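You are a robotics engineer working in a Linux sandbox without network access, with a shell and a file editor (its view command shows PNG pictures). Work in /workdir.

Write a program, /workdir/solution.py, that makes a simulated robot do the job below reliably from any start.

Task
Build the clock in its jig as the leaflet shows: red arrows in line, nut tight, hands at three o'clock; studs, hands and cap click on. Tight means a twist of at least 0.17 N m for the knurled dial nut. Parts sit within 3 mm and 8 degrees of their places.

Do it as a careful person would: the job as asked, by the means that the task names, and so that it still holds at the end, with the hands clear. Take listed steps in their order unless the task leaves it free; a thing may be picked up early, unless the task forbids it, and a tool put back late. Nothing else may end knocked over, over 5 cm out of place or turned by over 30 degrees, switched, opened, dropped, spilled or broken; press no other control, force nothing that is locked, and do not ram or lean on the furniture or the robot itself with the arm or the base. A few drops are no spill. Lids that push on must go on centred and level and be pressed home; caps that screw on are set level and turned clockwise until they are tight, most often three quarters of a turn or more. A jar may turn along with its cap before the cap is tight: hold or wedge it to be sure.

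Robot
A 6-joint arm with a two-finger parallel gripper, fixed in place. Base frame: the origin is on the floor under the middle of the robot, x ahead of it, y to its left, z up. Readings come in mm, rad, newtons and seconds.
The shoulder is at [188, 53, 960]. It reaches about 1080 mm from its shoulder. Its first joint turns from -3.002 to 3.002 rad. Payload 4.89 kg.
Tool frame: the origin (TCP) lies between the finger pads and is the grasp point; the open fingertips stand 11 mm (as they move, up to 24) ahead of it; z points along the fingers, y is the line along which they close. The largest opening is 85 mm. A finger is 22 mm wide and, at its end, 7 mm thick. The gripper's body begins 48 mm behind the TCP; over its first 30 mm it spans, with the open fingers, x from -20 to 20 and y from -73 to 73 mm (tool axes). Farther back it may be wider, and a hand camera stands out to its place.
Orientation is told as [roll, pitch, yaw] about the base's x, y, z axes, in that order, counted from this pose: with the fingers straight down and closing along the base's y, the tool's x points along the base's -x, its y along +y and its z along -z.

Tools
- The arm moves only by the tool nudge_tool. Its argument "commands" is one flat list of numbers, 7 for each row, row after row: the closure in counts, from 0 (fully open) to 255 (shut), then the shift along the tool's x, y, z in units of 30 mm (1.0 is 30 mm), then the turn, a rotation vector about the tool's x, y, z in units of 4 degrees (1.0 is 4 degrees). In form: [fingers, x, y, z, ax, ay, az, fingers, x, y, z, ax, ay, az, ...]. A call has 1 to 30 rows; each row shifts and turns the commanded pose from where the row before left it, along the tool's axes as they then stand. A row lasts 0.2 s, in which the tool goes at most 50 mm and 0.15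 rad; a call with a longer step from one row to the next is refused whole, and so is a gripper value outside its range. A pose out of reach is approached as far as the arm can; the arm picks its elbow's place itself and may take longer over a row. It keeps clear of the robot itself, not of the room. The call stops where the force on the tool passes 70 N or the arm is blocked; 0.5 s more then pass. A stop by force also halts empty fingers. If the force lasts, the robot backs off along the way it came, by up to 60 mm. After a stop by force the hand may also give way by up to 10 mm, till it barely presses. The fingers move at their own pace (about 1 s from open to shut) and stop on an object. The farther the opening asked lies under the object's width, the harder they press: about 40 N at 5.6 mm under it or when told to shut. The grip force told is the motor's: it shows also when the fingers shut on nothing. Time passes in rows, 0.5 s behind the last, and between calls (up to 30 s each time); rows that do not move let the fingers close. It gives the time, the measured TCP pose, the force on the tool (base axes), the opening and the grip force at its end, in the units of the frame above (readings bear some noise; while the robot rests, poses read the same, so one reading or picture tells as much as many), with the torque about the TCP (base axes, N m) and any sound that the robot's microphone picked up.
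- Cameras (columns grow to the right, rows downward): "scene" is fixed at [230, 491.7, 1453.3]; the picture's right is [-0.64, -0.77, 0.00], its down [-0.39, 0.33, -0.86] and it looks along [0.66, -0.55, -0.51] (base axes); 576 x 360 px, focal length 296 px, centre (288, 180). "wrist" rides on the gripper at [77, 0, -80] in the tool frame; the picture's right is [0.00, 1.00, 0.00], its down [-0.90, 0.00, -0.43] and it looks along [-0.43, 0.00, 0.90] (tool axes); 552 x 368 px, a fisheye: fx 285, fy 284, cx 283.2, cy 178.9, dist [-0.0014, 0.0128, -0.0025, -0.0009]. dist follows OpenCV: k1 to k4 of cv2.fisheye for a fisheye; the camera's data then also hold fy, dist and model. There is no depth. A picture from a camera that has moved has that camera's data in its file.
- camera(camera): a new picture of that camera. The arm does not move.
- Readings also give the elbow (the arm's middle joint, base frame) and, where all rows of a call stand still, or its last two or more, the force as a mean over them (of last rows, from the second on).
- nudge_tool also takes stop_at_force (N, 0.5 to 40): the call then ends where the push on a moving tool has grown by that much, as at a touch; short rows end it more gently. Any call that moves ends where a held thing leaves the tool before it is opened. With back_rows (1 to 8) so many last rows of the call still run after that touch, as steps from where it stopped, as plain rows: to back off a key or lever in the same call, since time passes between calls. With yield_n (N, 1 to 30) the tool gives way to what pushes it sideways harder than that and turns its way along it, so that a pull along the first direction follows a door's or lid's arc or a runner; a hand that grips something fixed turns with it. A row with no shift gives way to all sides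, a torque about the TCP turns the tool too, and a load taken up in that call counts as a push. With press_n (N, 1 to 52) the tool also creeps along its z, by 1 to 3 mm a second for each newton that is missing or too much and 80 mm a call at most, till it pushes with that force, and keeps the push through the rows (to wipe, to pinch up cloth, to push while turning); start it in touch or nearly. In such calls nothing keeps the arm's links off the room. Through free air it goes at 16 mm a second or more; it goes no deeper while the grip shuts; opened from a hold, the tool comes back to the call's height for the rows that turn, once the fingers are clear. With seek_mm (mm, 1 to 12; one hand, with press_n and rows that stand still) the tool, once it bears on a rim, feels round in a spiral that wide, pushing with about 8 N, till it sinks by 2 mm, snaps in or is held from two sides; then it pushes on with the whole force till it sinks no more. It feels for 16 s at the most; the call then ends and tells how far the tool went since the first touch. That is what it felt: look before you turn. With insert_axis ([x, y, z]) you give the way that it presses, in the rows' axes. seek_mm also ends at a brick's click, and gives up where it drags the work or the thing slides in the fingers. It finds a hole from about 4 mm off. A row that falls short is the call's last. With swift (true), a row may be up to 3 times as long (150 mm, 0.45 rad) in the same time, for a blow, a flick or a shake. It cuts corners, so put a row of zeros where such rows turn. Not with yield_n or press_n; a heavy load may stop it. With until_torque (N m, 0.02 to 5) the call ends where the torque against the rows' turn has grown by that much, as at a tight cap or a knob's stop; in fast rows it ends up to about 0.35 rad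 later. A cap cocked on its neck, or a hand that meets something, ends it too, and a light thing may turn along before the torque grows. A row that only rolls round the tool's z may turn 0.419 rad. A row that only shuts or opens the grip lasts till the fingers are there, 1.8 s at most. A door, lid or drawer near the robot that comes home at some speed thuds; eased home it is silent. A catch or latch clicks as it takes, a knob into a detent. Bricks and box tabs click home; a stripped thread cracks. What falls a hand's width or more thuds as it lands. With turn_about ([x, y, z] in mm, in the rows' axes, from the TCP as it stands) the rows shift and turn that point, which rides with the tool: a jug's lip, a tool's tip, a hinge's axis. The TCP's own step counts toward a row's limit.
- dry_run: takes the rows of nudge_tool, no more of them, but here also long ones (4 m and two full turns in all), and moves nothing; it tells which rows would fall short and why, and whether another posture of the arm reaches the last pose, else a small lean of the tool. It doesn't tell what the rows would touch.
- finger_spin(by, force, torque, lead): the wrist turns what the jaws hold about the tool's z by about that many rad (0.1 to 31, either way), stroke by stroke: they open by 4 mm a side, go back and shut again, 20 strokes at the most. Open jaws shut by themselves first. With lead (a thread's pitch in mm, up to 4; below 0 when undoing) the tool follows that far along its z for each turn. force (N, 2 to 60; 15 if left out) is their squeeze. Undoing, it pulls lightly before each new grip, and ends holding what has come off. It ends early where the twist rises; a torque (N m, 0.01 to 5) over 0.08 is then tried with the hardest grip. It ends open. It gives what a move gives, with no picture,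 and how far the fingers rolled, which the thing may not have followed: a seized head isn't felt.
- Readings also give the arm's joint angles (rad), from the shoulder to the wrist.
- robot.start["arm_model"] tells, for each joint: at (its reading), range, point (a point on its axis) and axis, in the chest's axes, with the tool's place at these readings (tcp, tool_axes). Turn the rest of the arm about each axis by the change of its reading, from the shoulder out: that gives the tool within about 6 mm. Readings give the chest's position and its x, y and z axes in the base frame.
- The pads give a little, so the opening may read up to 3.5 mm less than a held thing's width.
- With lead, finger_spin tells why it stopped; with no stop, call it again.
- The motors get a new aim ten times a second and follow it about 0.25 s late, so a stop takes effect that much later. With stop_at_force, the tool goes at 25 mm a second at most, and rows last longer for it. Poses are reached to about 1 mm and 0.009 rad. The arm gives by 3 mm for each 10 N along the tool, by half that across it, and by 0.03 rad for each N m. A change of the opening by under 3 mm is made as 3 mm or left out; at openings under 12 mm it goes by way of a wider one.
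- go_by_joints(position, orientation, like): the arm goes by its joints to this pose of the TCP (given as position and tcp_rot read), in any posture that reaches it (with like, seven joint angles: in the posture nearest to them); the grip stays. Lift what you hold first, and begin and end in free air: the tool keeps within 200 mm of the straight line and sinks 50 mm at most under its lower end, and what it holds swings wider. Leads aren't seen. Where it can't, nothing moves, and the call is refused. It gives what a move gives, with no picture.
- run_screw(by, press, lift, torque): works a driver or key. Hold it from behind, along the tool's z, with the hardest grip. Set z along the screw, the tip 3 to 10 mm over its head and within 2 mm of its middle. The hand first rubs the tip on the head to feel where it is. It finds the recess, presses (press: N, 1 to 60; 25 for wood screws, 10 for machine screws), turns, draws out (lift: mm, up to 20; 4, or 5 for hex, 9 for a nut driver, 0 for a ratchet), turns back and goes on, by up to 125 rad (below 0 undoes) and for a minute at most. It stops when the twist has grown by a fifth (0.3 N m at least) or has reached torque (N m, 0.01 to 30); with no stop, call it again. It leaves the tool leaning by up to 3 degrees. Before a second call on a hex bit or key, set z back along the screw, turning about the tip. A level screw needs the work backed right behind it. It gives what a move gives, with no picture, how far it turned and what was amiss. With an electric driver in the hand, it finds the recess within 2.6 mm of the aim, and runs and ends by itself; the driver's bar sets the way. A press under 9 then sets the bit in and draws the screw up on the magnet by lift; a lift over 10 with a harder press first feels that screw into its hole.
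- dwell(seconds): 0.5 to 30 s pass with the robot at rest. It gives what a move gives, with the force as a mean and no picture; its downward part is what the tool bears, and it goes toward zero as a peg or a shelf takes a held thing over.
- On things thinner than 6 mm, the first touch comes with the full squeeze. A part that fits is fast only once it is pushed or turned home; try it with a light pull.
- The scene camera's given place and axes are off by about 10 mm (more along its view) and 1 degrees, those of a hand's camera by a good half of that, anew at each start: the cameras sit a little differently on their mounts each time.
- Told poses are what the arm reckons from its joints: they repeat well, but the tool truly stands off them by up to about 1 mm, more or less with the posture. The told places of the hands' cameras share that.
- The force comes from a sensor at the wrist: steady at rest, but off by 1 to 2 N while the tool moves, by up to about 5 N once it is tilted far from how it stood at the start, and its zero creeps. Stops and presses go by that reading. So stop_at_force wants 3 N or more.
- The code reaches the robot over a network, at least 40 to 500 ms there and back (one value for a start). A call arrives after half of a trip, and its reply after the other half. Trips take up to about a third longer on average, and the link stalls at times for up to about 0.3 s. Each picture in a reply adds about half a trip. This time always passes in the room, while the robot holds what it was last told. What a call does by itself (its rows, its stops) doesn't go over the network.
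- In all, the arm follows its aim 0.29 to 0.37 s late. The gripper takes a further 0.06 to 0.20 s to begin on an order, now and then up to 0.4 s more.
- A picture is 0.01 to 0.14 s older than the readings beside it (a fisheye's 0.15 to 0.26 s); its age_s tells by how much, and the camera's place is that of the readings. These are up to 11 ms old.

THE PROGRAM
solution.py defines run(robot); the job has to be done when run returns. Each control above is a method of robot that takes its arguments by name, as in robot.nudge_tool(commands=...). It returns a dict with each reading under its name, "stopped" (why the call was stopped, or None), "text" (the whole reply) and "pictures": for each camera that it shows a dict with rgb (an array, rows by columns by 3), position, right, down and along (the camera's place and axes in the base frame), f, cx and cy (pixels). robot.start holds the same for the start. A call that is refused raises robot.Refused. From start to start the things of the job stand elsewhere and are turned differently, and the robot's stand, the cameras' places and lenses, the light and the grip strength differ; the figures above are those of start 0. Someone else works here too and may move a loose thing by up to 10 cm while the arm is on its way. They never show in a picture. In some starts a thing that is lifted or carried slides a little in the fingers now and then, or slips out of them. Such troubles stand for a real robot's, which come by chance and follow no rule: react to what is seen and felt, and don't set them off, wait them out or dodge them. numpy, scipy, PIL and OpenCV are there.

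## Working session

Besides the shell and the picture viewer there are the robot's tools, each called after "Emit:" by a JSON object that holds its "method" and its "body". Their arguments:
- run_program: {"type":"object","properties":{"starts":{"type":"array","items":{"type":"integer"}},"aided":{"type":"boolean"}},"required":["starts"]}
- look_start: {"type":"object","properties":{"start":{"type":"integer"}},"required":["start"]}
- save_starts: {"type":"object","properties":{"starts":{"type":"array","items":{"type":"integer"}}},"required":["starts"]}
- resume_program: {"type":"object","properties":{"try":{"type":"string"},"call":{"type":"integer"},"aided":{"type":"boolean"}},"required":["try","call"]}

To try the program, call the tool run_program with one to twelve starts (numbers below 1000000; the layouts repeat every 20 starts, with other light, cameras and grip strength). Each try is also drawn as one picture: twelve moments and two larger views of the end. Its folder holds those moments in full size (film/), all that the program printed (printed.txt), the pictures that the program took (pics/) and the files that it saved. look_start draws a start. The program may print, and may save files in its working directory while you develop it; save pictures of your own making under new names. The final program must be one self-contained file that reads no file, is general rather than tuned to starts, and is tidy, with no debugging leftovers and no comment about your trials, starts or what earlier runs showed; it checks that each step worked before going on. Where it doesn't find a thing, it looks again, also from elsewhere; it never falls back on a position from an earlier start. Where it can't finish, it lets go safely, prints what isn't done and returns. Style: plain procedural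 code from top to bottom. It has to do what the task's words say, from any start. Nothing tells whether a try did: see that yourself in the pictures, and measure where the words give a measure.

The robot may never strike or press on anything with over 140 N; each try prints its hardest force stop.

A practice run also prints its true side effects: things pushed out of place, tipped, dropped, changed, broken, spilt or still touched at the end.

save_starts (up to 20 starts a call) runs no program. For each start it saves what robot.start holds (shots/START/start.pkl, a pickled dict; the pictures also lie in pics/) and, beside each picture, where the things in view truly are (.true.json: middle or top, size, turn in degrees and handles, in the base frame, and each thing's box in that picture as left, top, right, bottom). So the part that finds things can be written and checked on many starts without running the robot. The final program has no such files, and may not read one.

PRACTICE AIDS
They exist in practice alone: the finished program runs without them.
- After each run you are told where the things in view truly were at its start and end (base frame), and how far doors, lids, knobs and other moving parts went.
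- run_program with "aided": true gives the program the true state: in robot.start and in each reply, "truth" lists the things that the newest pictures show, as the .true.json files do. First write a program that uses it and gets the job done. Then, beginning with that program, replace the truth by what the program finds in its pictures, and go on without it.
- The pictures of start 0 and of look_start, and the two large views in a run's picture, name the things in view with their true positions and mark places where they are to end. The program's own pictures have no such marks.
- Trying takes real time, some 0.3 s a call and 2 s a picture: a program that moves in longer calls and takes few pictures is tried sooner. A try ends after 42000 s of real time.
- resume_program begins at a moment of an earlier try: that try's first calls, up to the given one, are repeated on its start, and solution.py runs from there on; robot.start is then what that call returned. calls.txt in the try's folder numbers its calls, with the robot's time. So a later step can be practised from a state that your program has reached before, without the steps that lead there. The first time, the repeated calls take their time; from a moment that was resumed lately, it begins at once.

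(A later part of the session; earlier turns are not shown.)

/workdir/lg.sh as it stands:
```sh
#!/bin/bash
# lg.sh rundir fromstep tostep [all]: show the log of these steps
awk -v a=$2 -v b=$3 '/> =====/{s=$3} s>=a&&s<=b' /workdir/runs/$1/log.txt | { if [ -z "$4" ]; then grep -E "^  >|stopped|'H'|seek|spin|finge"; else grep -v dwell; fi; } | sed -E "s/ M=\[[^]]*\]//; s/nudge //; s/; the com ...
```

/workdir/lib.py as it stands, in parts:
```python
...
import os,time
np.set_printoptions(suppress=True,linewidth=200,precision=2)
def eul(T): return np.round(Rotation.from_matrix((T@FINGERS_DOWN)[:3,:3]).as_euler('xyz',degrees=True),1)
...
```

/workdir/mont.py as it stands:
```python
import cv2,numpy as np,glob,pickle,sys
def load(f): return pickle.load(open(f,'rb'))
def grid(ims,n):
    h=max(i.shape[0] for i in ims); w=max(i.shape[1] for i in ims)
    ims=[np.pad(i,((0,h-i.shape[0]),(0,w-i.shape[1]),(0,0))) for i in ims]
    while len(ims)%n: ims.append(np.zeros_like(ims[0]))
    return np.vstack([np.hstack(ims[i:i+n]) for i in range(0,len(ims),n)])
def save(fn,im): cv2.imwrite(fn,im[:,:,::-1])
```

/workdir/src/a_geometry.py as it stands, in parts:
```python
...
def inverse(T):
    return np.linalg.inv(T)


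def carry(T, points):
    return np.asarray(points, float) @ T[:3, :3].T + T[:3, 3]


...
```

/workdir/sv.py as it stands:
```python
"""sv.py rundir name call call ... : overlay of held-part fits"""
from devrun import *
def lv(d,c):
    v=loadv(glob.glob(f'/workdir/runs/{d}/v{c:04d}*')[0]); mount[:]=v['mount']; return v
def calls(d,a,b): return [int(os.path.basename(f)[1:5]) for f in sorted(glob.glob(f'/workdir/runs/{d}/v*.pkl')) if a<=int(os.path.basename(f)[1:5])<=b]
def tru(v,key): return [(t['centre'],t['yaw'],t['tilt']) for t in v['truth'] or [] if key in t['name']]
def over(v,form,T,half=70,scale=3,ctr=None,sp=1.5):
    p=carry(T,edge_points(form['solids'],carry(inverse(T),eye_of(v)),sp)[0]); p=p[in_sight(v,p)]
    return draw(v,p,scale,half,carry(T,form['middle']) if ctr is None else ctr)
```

```bash
cd /workdir && sed -i 's/^np.set_printoptions(suppress=True,linewidth=200,precision=2)/&; import warnings; warnings.simplefilter("ignore")/' lib.py && ./lg.sh 025_start100 1 6 | grep -v "look_at_seat nut\|track_clock\|recognise" | cut -c1-170 | awk '/check_grip/{k=$0; sub(/q=[0-9.]+/,"",k); if(k==p) next; p=k} {print}' | head -120
```

```text
 > ===== 1 seat_part movement 171
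 > best_grasp white stud room 1.7 cost 2.7 exact False tool [0. -0. -87.6]
 > sight_again white stud q=0.62 moved [-0.24 0.17 0.] 0.0 -> [704.66 -221.68 755.51] [-0.4 90. 152.]
 > descend left 1.2
#181 314.2 {saf: 5, 'rows': 14} p=[633.5, -356.5, 766.6] F=[-0.8, 0.0, 0.4] w=18.4/40.9 ["stopped in row 14: FORCE"]
 > descend left 1.9
 > identify white stud True [642.67 -358.24 746.96] [138.5 89.8 -7.3]
 > sits_right movement False [560.93 -322.26 739.59] [0. 0.2 70.7]
 > best_grasp movement room 4.0 cost 0.0 exact True tool [-0.2 0. -19.3]
 > sight_again movement q=0.77 moved [0.61 -0.05 -0.29] 0.1 -> [561.54 -322.3 739.3] [0. 0.2 70.8]
 > descend left 0.9
 > check_grip movement q=0.67 [-0.24 0. 28.4] [180. 0. 90.]
 > hover err [0.43 -0.37 0.68] 0.4 tool [0. -0. -90.]
#216 373.5 {saf: 5, 'rows': 15} p=[710.8, -200.2, 783.3] F=[-0.4, 0.5, -0.5] w=55.9/39.5 ["stopped in row 13: FORCE"]
#217 374.9 {saf: 5, 'rows': 6} p=[710.6, -200.1, 783.0] F=[-0.4, 0.8, -0.4] w=55.9/40.3 ["stopped in row 4: FORCE"]
 > descend left 5.4
#218 392.8 {'press_n': 8, 'seek_mm': 2, 'rows': 2} p=[709.8, -199.8, 776.6] F=[-0.49, 0.85, 6.77] w=56.4/40.2 ['the tool went since the first touch: [-0.3, 0.5, 0.0]']
 > look_at_seat movement q=0.75 moved [-0.1 -0.23 -1.08] 0.7 -> [709.93 -199.89 747.12] [-0. 0.2 0.6]
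 > look_at_seat movement q=0.74 moved [0. -0.01 0.] 0.0 -> [709.94 -199.9 747.12] [-0. 0.2 0.6]
 > sits_right movement True [709.94 -199.9 747.12] [-0. 0.2 0.6]
 > ===== 2 seat_part hanger 247
 > sits_right hanger False [580.13 -172.58 744.88] [-0.9 -23.9 -136.5]
 > best_grasp hanger room 4.0 cost 0.0 exact True tool [0.9 23.9 43.5]
 > sight_again hanger q=0.76 moved [-0.47 0.27 -0.03] 0.4 -> [579.66 -172.31 744.85] [-0.8 -23.9 -136.1]
 > descend left 0.7
#235 421.6 {'rows': 5} p=[572.4, -179.1, 813.8] F=[-1.2, 0.4, -0.6] w=0.0/33.1 ['stopped in row 5: the held thing left the tool']
 > identify hanger True [573.73 -168.51 745.19] [-0.6 -24.1 -155.8]
 > sits_right hanger False [573.73 -168.51 745.19] [-0.6 -24.1 -155.8]
 > best_grasp hanger room 4.0 cost 0.0 exact True tool [0.6 24.1 24.2]
 > sight_again hanger q=0.71 moved [-0.48 0.45 -0.02] 0.7 -> [573.25 -168.06 745.17] [-0.6 -24.1 -155.1]
 > descend left 0.9
#261 474.2 {'rows': 5} p=[564.5, -172.5, 816.2] F=[-1.3, 1.0, -0.9] w=0.0/17.0 ['stopped in row 5: the held thing left the tool']
 > identify hanger True [573.05 -181.99 744.72] [0. -22.9 176.3]
 > sits_right hanger False [573.05 -181.99 744.72] [0. -22.9 176.3]
 > best_grasp hanger room 4.0 cost 0.0 exact True tool [-0. 22.9 -3.7]
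 > sight_again hanger q=0.72 moved [-0.04 0.04 0.] 0.2 -> [573.01 -181.95 744.72] [0. -23. 176.4]
 > descend left 0.1
 > check_grip hanger q=0.66 [-18.78 0.21 19.06] [-179.5 1.1 0.2]
 > check_grip hanger q=0.66 [-18.98 0.36 18.92] [-179.2 1.5 0.2]
 > hover err [-0.1 -0.48 0.82] 0.4 tool [0.8 -1.5 -179.9]
#303 552.7 {saf: 5, 'rows': 30} p=[728.6, -200.4, 803.0] F=[0.0, 0.3, 0.9] w=24.0/41.0 ["stopped in row 29: FORCE"]
#304 554.1 {saf: 5, 'rows': 14} p=[728.6, -200.3, 803.0] F=[0.0, 0.4, 1.0] w=24.0/41.2 ["stopped in row 4: FORCE"]
 > descend left 13.9
#305 560.0 {'press_n': 8, 'seek_mm': 2, 'rows': 2} p=[729.2, -200.7, 789.9] F=[-0.21, 0.74, 6.32] w=24.0/40.8 ['the tool went since the first touch: [0.7, -0.2, -13.1]', 
 > look_at_seat hanger q=0.66 moved [0.14 -0.24 0.63] 0.6 -> [709.76 -200.51 766.83] [0.3 -0.5 0.]
 > look_at_seat hanger q=0.66 moved [0.03 -0.02 0.] 0.1 -> [709.79 -200.53 766.83] [0.3 -0.5 0.1]
 > sits_right hanger True [709.79 -200.53 766.83] [0.3 -0.5 0.1]
 > ===== 3 seat_part dial 348
 > sits_right dial False [634.71 54.78 767.61] [-0. 0. 49.8]
 > best_rim_grasp (-1, 135, -1, np.float64(4.899514347331092))
 > sight_again dial q=0.80 moved [1.41 -0.46 0.6] 0.1 -> [636.13 54.32 768.21] [0. -0. 49.8]
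 > check_grip dial q=0.85 [0.72 -2.76 90.15] [-89.9 -45. -0.2]
 > check_grip dial q=0.84 [1.26 -2.19 95.43] [-90.3 -45. -0.3]
 > check_grip dial q=0.80 [-1.57 -1.73 93.7] [-90.7 -45. -0.2]
 > check_grip dial q=0.77 [-4.12 -1.29 94.49] [-91. -45. -0.1]
 > hover err [-0.56 -0.6 0.39] 0.3 tool [81.8 0.8 -135.2]
#343 626.9 {saf: 5, 'rows': 29} p=[647.0, -134.1, 812.0] F=[3.0, 3.1, 0.4] w=6.0/39.5 ["stopped in row 16: FORCE"]
#344 629.5 {saf: 5, 'rows': 16} p=[647.0, -133.9, 805.4] F=[4.8, 1.5, 1.7] w=6.0/39.3 ["stopped in row 10: FORCE"]
#345 631.4 {saf: 5, 'rows': 9} p=[647.4, -134.3, 803.8] F=[3.9, 0.7, 3.1] w=6.0/40.0 ["stopped in row 7: FORCE"]
#346 633.9 {saf: 5, 'rows': 8} p=[647.1, -134.1, 798.4] F=[4.6, 0.5, 1.6] w=6.0/39.5 ["stopped in row 8: FORCE"]
 > descend left 1.9
 > look_at_seat dial q=0.82 moved [-0.17 -0.27 -0.57] 1.2 -> [709.09 -200.76 767.63] [0.1 0.3 -1.2]
 > look_at_seat dial q=0.82 moved [-0. 0. -0.] 0.0 -> [709.09 -200.76 767.63] [0.1 0.2 -1.2]
 > sits_right dial True [709.09 -200.76 767.63] [0.1 0.2 -1.2]
 > ===== 4 seat_part nut 407
 > sits_right nut False [657.55 -465.64 740.] [-0. 0. -0.]
 > best_grasp nut room 4.0 cost 0.0 exact True tool [-0. -0. -40.]
 > sight_again nut q=0.82 moved [-0.22 0.09 0.01] 0.0 -> [657.33 -465.55 740.01] [-0. 0. -0.]
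 > descend left 1.1
 > check_grip nut q=0.60 [0.27 0. 26.49] [180. 0. 140.]
 > check_grip nut q=0.70 [0.27 -0. 26.49] [180. 0. 140.]
 > check_grip nut q=0.66 [0.27 0. 26.49] [180. 0. 140.]
 > check_grip nut q=0.71 [0.36 0.11 26.58] [-179.1 -1. 140.]
 > check_grip nut q=0.73 [0.36 0.12 26.6] [-178.7 -1.3 140.]
 > hover err [0.3 -0.48 -0.11] 0.7 tool [-0.1 -1.8 -20.]
 > descend left 1.1
 > sits_right nut True [710.02 -200.22 779.68] [0.4 -2.7 -0.]
 > ===== 5 tighten_nut nut 452
 > descend left -0.1
#399 758.6 finge {'by': 6.28, 'force': 20, 'torque': 0.25, 'lead': 1.0} p=[710.9, -200.0, 799.6] F=[-0.43, -0.02, -0.7] w=37.6/0.1 ['fingers rolled: 6.283', 'strokes: 4']
#401 790.0 finge {'by': 6.28, 'force': 20, 'torque': 0.25, 'lead': 1.0} p=[710.6, -199.6, 800.3] F=[-0.99, 0.89, -0.28] w=37.6/0.1 ['fingers rolled: 6.283', 'strokes: 4']
#403 821.3 finge {'by': 6.28, 'force': 20, 'torque': 0.25, 'lead': 1.0} p=[710.5, -199.7, 800.0] F=[-0.21, 0.45, -0.41] w=37.6/0.0 ['fingers rolled: 6.283', 'strokes: 4']
#405 852.5 finge {'by': 6.28, 'force': 20, 'torque': 0.25, 'lead': 1.0} p=[710.7, -199.6, 800.1] F=[-0.74, 0.35, -0.59] w=37.6/0.1 ['fingers rolled: 6.283', 'strokes: 4']
#407 883.7 finge {'by': 6.28, 'force': 20, 'torque': 0.25, 'lead': 1.0} p=[710.3, -199.9, 799.8] F=[-0.09, 0.11, 0.03] w=37.6/0.0 ['fingers rolled: 6.283', 'strokes: 4']
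#409 915.1 finge {'by': 6.28, 'force': 20, 'torque': 0.25, 'lead': 1.0} p=[710.1, -199.7, 800.6] F=[-0.7, -0.22, -0.98] w=37.6/0.1 ['fingers rolled: 6.283', 'strokes: 4']
#411 929.1 finge {'by': 6.28, 'force': 20, 'torque': 0.25, 'lead': 1.0} p=[709.7, -199.7, 800.6] F=[-0.19, 0.65, -0.5] w=37.2/0.0 ['fingers rolled: 0.14', 'strokes: 2', '
 > ===== 6 seat_part white stud 657
 > sits_right white stud False [642.67 -358.24 746.96] [138.5 89.8 -7.3]
 > best_grasp white stud room 1.9 cost 0.0 exact True tool [-0.2 -15.2 34.3]
 > sight_again white stud q=0.39 moved [0.13 0.35 0.03] 0.1 -> [642.8 -357.88 746.99] [137. 89.8 -8.8]
 > descend left -0.2
 > check_grip white stud q=0.55 [-10.97 0. 23.49] [-180. -75. -0.]
 > check_grip white stud q=0.54 [-10.39 -0.13 22.65] [179.7 -82.2 -0.]
 > hover err [0.57 0.07 0.46] 0.2 tool [-2.2 82.2 -102.1]
#438 973.2 {saf: 5, 'rows': 11} p=[777.2, -225.2, 792.9] F=[0.1, -4.8, 4.4] w=13.7/40.6 ["stopped in row 8: FORCE"]
#439 974.5 {saf: 5, 'rows': 7} p=[777.1, -225.2, 792.9] F=[0.4, -4.9, 4.5] w=13.7/41.2 ["stopped in row 4: FORCE"]
 > descend left 6.6
#440 991.9 {'press_n': 8, 'seek_mm': 2, 'rows': 2} p=[776.3, -226.7, 788.0] F=[0.83, -6.83, 10.41] w=13.7/40.6 ['the tool went since the first touch: [-0.8, -1.4, -4.6]']
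 > look_at_seat white stud q=0.74 moved [-0.06 0.21 2.09] 1.4 -> [779.6 -205.36 775.44] [-0.9 1.1 -0.]
 > look_at_seat white stud q=0.74 moved [-0.04 -0.02 0.02] 0.3 -> [779.55 -205.39 775.47] [-1.1 1.4 -0.]
 > sits_right white stud True [779.55 -205.39 775.47] [-1.1 1.4 -0.]
```

```bash
cd /workdir && cat > tg.py <<'E'
"""true in-hand positions (tool frame) of whatever is held, per view"""
from sv import *
for d in sys.argv[1:]:
    last=None; line=''
    print(d)
    for c in calls(d,170,2000):
        v=load(glob.glob(f'/workdir/runs/{d}/v{c:04d}*')[0])
        cand=[]
        for t in v['truth'] or []:
            p=carry(inverse(v['tool']),t['centre'])
            w={'poured':6,'movement':56,'hanger':24,'dial nut':24.5,'stud':13.8,'hand':13,'cap':13}
            k=[k for k in w if k in t['name']]
            if k and abs(v['opening']-w[k[0]])<1.3 and abs(p[1])<8 and abs(p[0])<35 and 0<p[2]<(115 if k[0]=='poured' else 40): cand.append((t['name'].split()[-2:],p,t))
        if cand:
            n,p,t=cand[0]
            if last and last[0]==n and c-last[2]<12:
                if np.linalg.norm(p-last[1])>1.6: line+=f' -> [{c}] {p.round(1)}'; last=(n,p,c)
                else: last=(n,last[1],c)
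            else: line+=f'\n  {" ".join(n)} [{c}] {p.round(1)}'; last=(n,p,c)
    print(line[1:])
E
python3 tg.py 023_start110 024_start110 025_start100 025_start102 025_start105 025_start114 | sed 's/  */ /g; s/\[ /[/g'
```

```text
023_start110
 clock hanger [212] [-0.8 -0.1 26.4]
 poured dial [259] [0.4 0.4 89.6]
024_start110
 poured dial [259] [0.7 0.7 94.7]
 dial nut [296] [0.3 -0.5 21.2]
 dial nut [331] [0.4 0.4 20.8]
025_start100
 clock hanger [289] [0.7 0.4 26.9]
 poured dial [330] [0.9 -0.2 90.1]
 dial nut [369] [0.1 0.4 22.3]
 twelve stud [428] [-8. 0.1 23.3]
 hour stud [468] [-7. 0.7 23. ]
 hour stud [546] [-7. 0.3 22.9]
 hour stud [587] [-7.9 -0.2 22.7]
 hour hand [633] [-19.3 0.2 22.4]
 minute hand [666] [-27.6 0.2 23.2]
 centre cap [700] [-0.2 0.4 19.8]
 minute hand [706] [-28.7 5.5 38.3] -> [709] [-28.2 6.1 35.1]
025_start102
 clock hanger [314] [0.1 -0.9 25.5] -> [317] [1.4 0.5 25.6]
 poured dial [350] [0.7 0.1 85. ]
 dial nut [383] [-1.2 -0.1 20.6]
 twelve stud [440] [-8.2 0.8 22.7]
 twelve stud [465] [-8.7 -0.2 22.1]
 hour stud [534] [-6.6 0.3 22.3]
 hour stud [578] [-7.3 0.4 22.8] -> [584] [-8.7 -0.1 23.4]
 hour stud [621] [-7.6 -1.2 22.8]
 hour hand [663] [-19.4 -0. 22.5]
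 minute hand [696] [-27.8 -1.3 21.8]
 centre cap [726] [-0.3 -0.2 19.7]
 minute hand [732] [-32.5 -0.7 34.1] -> [735] [-31.7 -1. 31.3]
025_start105
 clock hanger [213] [0.4 0.4 33.4]
 poured dial [246] [0.6 -0.8 81.9]
 dial nut [278] [-0.1 0.5 20.3]
 twelve stud [335] [-6.9 0.4 22.7]
025_start114
 clock hanger [248] [-0.4 0.1 26.4]
 clock hanger [304] [-1.3 -0.1 27.4] -> [313] [0.6 0.5 27.4]
 poured dial [337] [0.2 0.4 84.9]
 dial nut [370] [-0.3 0.1 22.1]
 twelve stud [430] [-7. 0.9 23.9] -> [436] [-7.5 -0.5 23. ]
 hour stud [477] [-5.5 -0. 22.9] -> [483] [-6.7 0.6 22.1]
 hour stud [522] [-6.5 0.3 23.5]
 hour stud [566] [-7. -0.7 23. ] -> [572] [-8.5 -0.7 22.2]
 hour hand [607] [-20. -0.2 22.3]
 minute hand [640] [-28.2 -0.3 22.8]
 centre cap [674] [-0.8 -0. 21.6]
```

```bash
cd /workdir && wc -l src/*.py && cat solution.py && cat devrun.py && cat mk.sh lg.sh
```

```text
  173 src/a_geometry.py
   69 src/b_camera.py
   66 src/b_parts.py
   87 src/c_fitting.py
  139 src/c_search.py
   54 src/d_arm.py
  112 src/d_world.py
  152 src/e_motion.py
  191 src/f_looking.py
  219 src/g_grasps.py
  175 src/h_handling.py
  262 src/i_steps.py
 1699 total
import sys; sys.path.insert(0,'/workdir')
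import devrun
def run(robot): devrun.main(robot)
"""dev wrapper: logs calls, saves views and a checkpoint at each step"""
import lib,sys,traceback
from lib import *
def dump(robot,i):
    st=dict(i=i,world={k:w['pose'] for k,w in world.items()},lost=dict(lost),built=list(built),arm=dict(arm),mount=mount.copy(),cast=cast.copy(),n=robot.n)
    pickle.dump(st,open(f'ck{i:02d}.pkl','wb'))
ALL=dict(FORMS,jig=JIG,room=ROOM,leaflet=LEAFLET,**{'dial rest':DIAL_REST})
def restore(f):
    st=load(f); world.clear(); lost.clear(); lost.update(st['lost']); built[:]=st['built']; arm.update(st['arm']); mount[:]=st['mount']; cast[:]=st['cast']
    for k,T in st['world'].items():
        if k!='unknown': remember(k,ALL[k],T)
    return st
R=[None]
def say(*a):
    if R[0]: print('  >',*a,file=R[0].log,flush=True)
def wrapf(name,fmt):
    f=getattr(lib,name)
    def g(*a,**k):
        r=f(*a,**k); say(name,fmt(r,*a,**k)); return r
    setattr(lib,name,g)
wrapf('check_grip',lambda r,v:f"{arm['held']} q={r:.2f} {pp(arm['grip'])}")
wrapf('track_clock',lambda r,*a:f"q={r:.2f} {pp(pose_of('dial' if 'dial' in built else (built or ['jig'])[0]))}")
wrapf('descend',lambda r,*a:f"left {r:.1f}")
wrapf('hover',lambda r,rb,g,h:f"err {(arm['tool']-raised(r,h))[:3,3]} {angle_between(arm['tool'],r):.1f} tool {eul(r)}")
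wrapf('best_grasp',lambda r,n,*a:f"{n} room {r[1]:.1f} "+(f"cost {r[0]['cost']:.1f} exact {r[0]['exact']} tool {eul(pose_of(n)@r[0]['tool'])}" if r[0] else ''))
wrapf('best_rim_grasp',lambda r,*a:str(r))
wrapf('identify',lambda r,rb,n,T:f"{n} {r} {pp(pose_of(n) if r else T)}")
wrapf('sits_right',lambda r,n:f"{n} {r} {pp(pose_of(n))}")
_lk=lib.likeness
def lk(views,name,T,*a,**k):
    r=_lk(views,name,T,*a,**k); who=sys._getframe(1).f_code.co_name
    if who in('sight_again','look_at_seat','recognise','seen_in_place') and (who!='seen_in_place' or r[1]<.35): say(who,name,f'q={r[1]:.2f} moved {(r[0]-T)[:3,3]} {angle_between(T,r[0]):.1f} -> {pp(r[0])}')
    return r
lib.likeness=lk
def main(robot,ck=None,until=99,verbose=False):
    t0=time.time(); robot=Spy(robot,verbose); R[0]=robot; first=0
    if ck:
        st=restore(ck); first=st['i']; robot.n=st['n']
    else: note(robot.start); arm['aim']=arm['tool']
    try:
        for i,(step,name) in enumerate(lib.STEPS):
            if first<=i<until:
                dump(robot,i); robot.tag=f'_{i:02d}'; say('=====',i,step.__name__,name,round(time.time()-t0)); lib.attempt(robot,step,name)
        dump(robot,min(until,len(lib.STEPS)))
        if until==99: rise(robot,60)
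    except Exception: print(traceback.format_exc()[-700:])
    print('calls',robot.n,'wall',round(time.time()-t0))
#!/bin/bash
# mk.sh [rundir step [until]] : write the dev solution.py
if [ -z "$1" ]; then A=""; else A=",ck='/workdir/runs/$1/ck$(printf %02d $2).pkl',until=${3:-99}"; python3 -c "
from mont import *
print('resume call',load('/workdir/runs/$1/ck%02d.pkl'%$2)['n'])"; fi
printf "import sys; sys.path.insert(0,'/workdir')\nimport devrun\ndef run(robot): devrun.main(robot$A)\n" > /workdir/solution.py
#!/bin/bash
# lg.sh rundir fromstep tostep [all]: show the log of these steps
awk -v a=$2 -v b=$3 '/> =====/{s=$3} s>=a&&s<=b' /workdir/runs/$1/log.txt | { if [ -z "$4" ]; then grep -E "^  >|stopped|'H'|seek|spin|finge"; else grep -v dwell; fi; } | sed -E "s/ M=\[[^]]*\]//; s/nudge //; s/; the commanded pose now lies[^\"]*//; s/'stop_at_force'/saf/; s/ +/ /g; s/\[ /[/g; s/ \]/]/g" | cut -c1-220
```

```bash
cd /workdir && cat src/a_geometry.py src/b_camera.py src/b_parts.py
```

```text
from functools import lru_cache
from itertools import product

import cv2
import numpy as np
from scipy.spatial.transform import Rotation

# ---------------------------------------------------------------- poses
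# A pose is a 4 x 4 matrix. Lengths are in mm, angles in degrees.

UP = np.array([0.0, 0.0, 1.0])


def pose(place=(0, 0, 0), yaw=0.0, pitch=0.0, roll=0.0):
    T = np.eye(4)
    if yaw or pitch or roll:
        T[:3, :3] = Rotation.from_euler("xyz", [roll, pitch, yaw], degrees=True).as_matrix()
    T[:3, 3] = place
    return T


def inverse(T):
    return np.linalg.inv(T)


def carry(T, points):
    return np.asarray(points, float) @ T[:3, :3].T + T[:3, 3]


def shifted(T, by):
    return pose(by) @ T


def stepped(T, step):
    """T moved by three shifts and three turns (rad) along the base axes, about its own origin."""
    out = T.copy()
    out[:3, :3] = cv2.Rodrigues(np.array(step[3:6], float))[0] @ T[:3, :3]
    out[:3, 3] += step[:3]
    return out


def turned_about(point, axis, angle):
    """The motion that turns things about an axis through a point."""
    return stepped(pose(point), np.r_[0, 0, 0, np.radians(angle) * np.asarray(axis)]) @ pose(-np.asarray(point))


def turn_between(A, B):
    """The rotation vector (rad, base axes) that leads from A to B."""
    return Rotation.from_matrix(B[:3, :3] @ A[:3, :3].T).as_rotvec()


def angle_between(A, B):
    return np.degrees(np.linalg.norm(turn_between(A, B)))


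def gap(A, B):
    return np.linalg.norm(A[:3, 3] - B[:3, 3])


def heading(vector):
    return np.degrees(np.arctan2(vector[1], vector[0]))


def toward(yaw):
    return np.array([np.cos(np.radians(yaw)), np.sin(np.radians(yaw)), 0.0])


def wrap(angle):
    return (angle + 180.0) % 360.0 - 180.0


def tilt_of(T):
    return np.degrees(np.arccos(np.clip(T[2, 2], -1, 1)))


def unit(vectors):
    return vectors / (np.linalg.norm(vectors, axis=-1, keepdims=True) + 1e-12)


FINGERS_DOWN = pose(pitch=180)


def hand_pose(place, yaw=0.0, pitch=0.0, roll=0.0):
    """A tool pose. At yaw 0 the camera is on the robot's side; pitch below 0 points the fingers ahead."""
    return pose(place, yaw, pitch, roll) @ FINGERS_DOWN


# ---------------------------------------------------------------- shapes
# A shape is a set of convex solids. It is matched to pictures by its edges.


def solid(outline, low, high, weight=1.0, smooth=False, top=None, paint=0.0, frame=None):
    """An upright prism on an anticlockwise outline. Without height it is a flat mark.

    weight tells how plainly its edges show, paint whether it has the shape's colour (1) or not (-1).
    """
    outline = np.array(outline, float)
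    top = outline if top is None else np.array(top, float)
    n = len(outline)
    flat = high == low
    corners = np.vstack([np.c_[outline, np.full(n, low)], np.c_[top, np.full(n, high + 0.01 * flat)]])
    if frame is not None:
        corners = carry(frame, corners)
    i = np.arange(n)
    j = (i + 1) % n
    sides = unit(np.cross(corners[j] - corners[i], corners[i + n] - corners[i]))
    lid = UP if frame is None else frame[:3, 2]
    normals = np.vstack([sides, -lid, lid])
    offsets = np.sum(normals * corners[np.r_[i, 0, n]], axis=1)
    crease = 1.0 if flat else 0.4
    edges = [np.c_[i + n, j + n, i, np.full(n, n + 1), np.full(n, crease)]]
    if not flat:
        edges.append(np.c_[i, j, i, np.full(n, n), np.full(n, crease)])
        edges.append(np.c_[i, i + n, (i - 1) % n, i, np.full(n, 0.0 if smooth else crease)])
    return dict(corners=corners, normals=normals, offsets=offsets, edges=np.vstack(edges),
                low=corners.min(axis=0), high=corners.max(axis=0), weight=weight, flat=flat, paint=paint)


def circle(radius, x=0.0, y=0.0):
    angles = np.linspace(0, 2 * np.pi, 72 if radius > 30 else 24, endpoint=False)
    return np.c_[x + radius * np.cos(angles), y + radius * np.sin(angles)]


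def disc(radius, low, high, x=0.0, y=0.0, top_radius=None, **options):
    top = None if top_radius is None else circle(top_radius, x, y)
    return solid(circle(radius, x, y), low, high, smooth=True, top=top, **options)


def box(x0, x1, y0, y1, low, high, **options):
    return solid([(x0, y0), (x1, y0), (x1, y1), (x0, y1)], low, high, **options)


def arrow(base, tip, half_width, level, **options):
    return solid([(base, -half_width), (tip, 0), (base, half_width)], level, level, **options)


def hidden(solids, points, eye):
    """Which points lie in or behind one of the solids, seen from the eye."""
    out = np.zeros(len(points), bool)
    low, high = np.vstack([points, eye]).min(axis=0), np.vstack([points, eye]).max(axis=0)
    for s in solids:
        if s["flat"] or (s["low"] > high).any() or (s["high"] < low).any():
            continue
        start = points @ s["normals"].T - s["offsets"] + 0.05
        slope = (eye - points) @ s["normals"].T
        cross = -start / np.where(np.abs(slope) < 1e-9, 1e-9, slope)
        enter = np.where(slope < 0, cross, 0).max(axis=1).clip(0)
        leave = np.where(slope >= 0, cross, 1).min(axis=1)
        out |= enter < leave
    return out


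def edge_points(solids, eye, spacing):
    """Points on the edges that the eye sees, with their directions and weights, in the shape's frame."""
    found = []
    for s in solids:
        if s["weight"] == 0:
            continue
        a, b, one, other = s["edges"][:, :4].astype(int).T
        front = s["normals"] @ eye > s["offsets"]
        weight = np.where(front[one] != front[other], 1.0, s["edges"][:, 4] * front[one]) * s["weight"]
        if s["flat"]:
            weight = np.full(len(a), s["weight"] * front[-1])
        span = s["corners"][b] - s["corners"][a]
        length = np.linalg.norm(span, axis=1)
        count = np.where(weight > 0, np.ceil(length / spacing), 0).astype(int)
        edge = np.repeat(np.arange(len(a)), count)
        share = (np.arange(len(edge)) - np.repeat(np.cumsum(count) - count, count) + 0.5) / count[edge]
        points = s["corners"][a[edge]] + span[edge] * share[:, None]
        found.append(np.c_[points, unit(span[edge]), weight[edge] * length[edge] / count[edge]])
    found = np.vstack(found)
    found = found[~hidden(solids, found[:, :3], eye)]
    return found[:, :3], found[:, 3:6], found[:, 6]
# ---------------------------------------------------------------- the wrist camera

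# How the camera truly sits against its told place: three shifts and three turns.
mount = np.zeros(6)


def new_view(picture, tool, opening):
    left, _, right = np.linalg.svd(np.array([picture["right"], picture["down"], picture["along"]], float).T)
    told = np.eye(4)
    told[:3, :3] = left @ right
    told[:3, 3] = picture["position"]
    rgb = np.asarray(picture["rgb"], np.uint8)
    return dict(rgb=rgb, smooth=cv2.GaussianBlur(rgb.astype(np.float32), (0, 0), 0.6), told=told, tool=tool, opening=opening,
                focal=np.array([picture["f"], picture["fy"]]), dist=np.array(picture["dist"]),
                centre=np.array([picture["cx"], picture["cy"]]))


def camera_pose(view, error=None):
    return view["told"] @ stepped(np.eye(4), mount if error is None else error)


def eye_of(view):
    return camera_pose(view)[:3, 3]


def project(view, points, error=None):
    q = carry(inverse(camera_pose(view, error)), points)
    off_axis = np.hypot(q[..., 0], q[..., 1]) + 1e-9
    angle = np.arctan2(off_axis, q[..., 2])
    bent = angle * np.polyval(np.r_[view["dist"][::-1], 1], np.minimum(angle, 1.6) ** 2)
    return q[..., :2] * (bent / off_axis)[..., None] * view["focal"] + view["centre"]


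def sample(image, pixels):
    pixels = pixels.astype(np.float32)
    return cv2.remap(image, pixels[..., 0], pixels[..., 1], cv2.INTER_LINEAR, borderMode=cv2.BORDER_REPLICATE)


@lru_cache(maxsize=64)
def gripper_solids(opening, margin=0.0):
    """The fingers, their links and the body, in the tool's frame."""
    half, tip = opening / 2, fingertip(opening)
    parts = []
    for side in (0, 180):
        # Outlines are given in the tool's y and z and are drawn out along its x.
        frame = pose(yaw=side) @ pose(yaw=90, roll=90)
        pad = [(half, tip + margin), (half, tip - 38), (half + 8 + margin, tip - 38),
               (half + 8 + margin, tip + margin)]
        back = [(half + 6, tip - 6), (half + 6, tip - 40), (half + 24 + margin, tip - 40), (half + 9 + margin, tip - 6)]
        links = [(half, tip - 36), (4, -85), (70, -95), (max(66, half + 34), tip - 58), (half + 24, tip - 36)]
        parts += [solid(pad, -11 - margin, 11 + margin, frame=frame), solid(back, -9 - margin, 9 + margin, frame=frame),
                  solid(links, -20 - margin, 20 + margin, frame=frame)]
    return parts + [box(-24, 24, -40, 40, -90, -46)]


def fingertip(opening):
    """How far the fingertips stand ahead of the TCP."""
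    return 11 + np.sqrt(57.5 ** 2 - (opening / 2 - 5.6) ** 2) - 44.1


def in_sight(view, points, margin=1.5):
    """Which points lie inside the picture and not behind the gripper."""
    pixels = project(view, points)
    rows, columns = view["rgb"].shape[:2]
    inside = (pixels > 3).all(axis=1) & (pixels < [columns - 4, rows - 4]).all(axis=1)
    inside &= np.linalg.norm(pixels - view["centre"], axis=1) < 300
    to_tool = inverse(view["tool"])
    return inside & ~hidden(gripper_solids(view["opening"], margin), carry(to_tool, points),
                            carry(to_tool, eye_of(view)))
# ---------------------------------------------------------------- the things of the job

# Heights over the floor.
TABLE, PLATE, DIAL_FACE, SHAFT_TIP = 740.0, 748.0, 774.0, 805.0


def shape(solids, spacing=1.0, shading=0.5, paint="red", rests=(), turn=360, turned=False):
    """rests: how it lies on the ground; turn: the step of yaw in a search; turned: it is alike all round its z."""
    corners = np.vstack([part["corners"] for part in solids])
    middle = (corners.min(axis=0) + corners.max(axis=0)) / 2
    rests = [shifted(T, -carry(T, middle) * [1, 1, 0] - carry(T, corners)[:, 2].min() * UP) for T in rests]
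    return dict(solids=solids, spacing=spacing, shading=shading, paint=paint, rests=rests, turn=turn, turned=turned,
                middle=middle, corners=corners, size=np.linalg.norm((corners - middle)[:, :2], axis=1).max())


UPRIGHT, ON_ITS_SIDE, UPSIDE_DOWN = pose(), pose(pitch=90), pose(roll=180)


def clock_hand(hole, half_width, length, paint):
    blade = [(5.5, -half_width), (length - 8, -half_width), (length, 0), (length - 8, half_width), (5.5, half_width)]
    solids = [disc(6.6, 0, 7, paint=1), disc(hole, 7, 7), solid(blade, 5.6, 7, paint=1)]
    return shape(solids, 0.7, 0.15, paint, [pose(pitch=np.degrees(5.6 / (length - 6.6))), UPSIDE_DOWN], 6)


# The jig's and the board's origins lie on their tops; x points to twelve o'clock.
JIG = shape([box(-87.5, 125.5, -87.5, 87.5, -8, 0), arrow(98, 122, 14, 0.3, weight=2, paint=1),
             *[disc(3.8, 0.4, 0.4, x, y, weight=2) for x in (-76, 76) for y in (-76, 76)],
             *[disc(8, 0, 20, *70 * toward(a)[:2], weight=0.5) for a in (0, 90, 180, 270)],
             *[box(*corners, 0, 9, weight=0.3) for corners in [
                 (-37.5, -29.5, -37.5, 37.5), (-29.5, 29.5, 29.5, 37.5), (-29.5, 29.5, -37.5, -29.5),
                 (29.5, 37.5, 14, 37.5), (29.5, 37.5, -37.5, -14)]]], 2.0, 0.5, "red", [UPRIGHT])
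BOARD = shape([box(-72, 52, -125, 75, -8, 0, paint=1), box(-15, 25, 41, 59, 0, 18, weight=0.5),
               *[disc(6, 0, 8, -50, y, weight=0.5) for y in (-85, -40, 5, 50)],
               *[disc(3, 8, 8, -50, y) for y in (-85, -40, 5, 50)],
               box(-8, 8, -31, -23, 0, 14, weight=0), box(13, 21, -103, -87, 0, 14, weight=0)],
              2.0, 0.5, "wood", [UPRIGHT], 5)
MOVEMENT = shape([box(-27.6, 27.6, -27.6, 27.6, 0, 18), arrow(14, 26.2, 8.2, 18.2, weight=2, paint=1),
                  box(-25.1, -13.9, -22.1, 22.1, 18.2, 18.2), disc(4.85, 18, 38), disc(3.65, 38, 45),
                  disc(2.45, 45, 52), disc(1.5, 52, 57)], 0.7, 0.5, "red", [UPRIGHT], 10)
# The hanger's origin is the underside of its big hole; x points to its tail.
HANGER = shape([solid([(-12, -7.5), (-7.5, -12), (30.5, -12), (30.5, 12), (-7.5, 12), (-12, 7.5)], 0, 1.5),
                box(29, 30.5, -12, 12, -17, 0),
                solid([(29, -12), (44, -12), (52, -4), (52, 4), (44, 12), (29, 12)], -17, -15.5),
                disc(5.1, 1.5, 1.5), disc(2.8, -15.5, -15.5, x=43)], 1.0, 1.0, "red", [pose(pitch=-22.5)], 10)
STUD_HOLES = [70 * toward(a) for a in (0, -90, 180, 90)]
DIAL = shape([disc(85, 0, 6, paint=1), arrow(44.5, 56.3, 6.2, 6.3, weight=2), disc(5.15, 6, 6),
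              *[disc(3.3, 6, 6, *hole[:2]) for hole in STUD_HOLES]], 1.5, 0.3, "blue", [UPRIGHT])
DIAL_REST = shape([disc(48, -28, 0)])
NUT = shape([disc(11.85, 0, 9, paint=1), disc(5.1, 9, 9, weight=0.5)], 0.7, 0.3, "brass", [UPRIGHT], turned=True)
# A stud's origin is the underside of its head.
STUD = shape([disc(6.9, 0, 9.6, paint=1), disc(6.9, 9.6, 12, top_radius=3.9, paint=1), disc(2.8, -5.6, 0, paint=1)],
             0.7, 0.3, "brass", [ON_ITS_SIDE], 30, turned=True)
CAP = shape([disc(6.45, 0, 8.3, paint=1), disc(6.45, 8.3, 10.8, top_radius=5.1, paint=1)],
            0.7, 0.3, "red", [UPRIGHT], turned=True)
# The leaflet's origin is the middle of its foot; it leans back along x.
LEAFLET = shape([solid([(0, 0), (3, 0), (127, 265), (124, 265)], -210, 210, frame=pose(roll=90)),
                 solid([(2, 0), (193, 0), (126, 265)], -210, 210, weight=0, frame=pose(roll=90))], 4.0, 0.6)
LEAFLET_FOOT = shape([box(0, 15, -210, 210, 0, 0, paint=1)], 4.0, 0.6, "white")
# The table with the partition behind it and the wall beside it, from the jig's origin.
ROOM = shape([box(-232, 600, -800, 660, -60, -8), box(460, 600, -800, 900, -8, 600), box(-900, 600, -900, -700, -8, 900)])

# The loose things, in the order in which they are searched for.
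BRASS_STUDS = ["brass stud A", "brass stud B", "brass stud C"]
FORMS = {"board": BOARD, "dial": DIAL, "movement": MOVEMENT, "hour hand": clock_hand(3.7, 3.6, 44.5, "yellow"),
         "minute hand": clock_hand(2.6, 3.0, 60.5, "orange"), "nut": NUT, "cap": CAP,
         **{name: STUD for name in BRASS_STUDS}, "white stud": dict(STUD, paint="white"), "hanger": HANGER}
```

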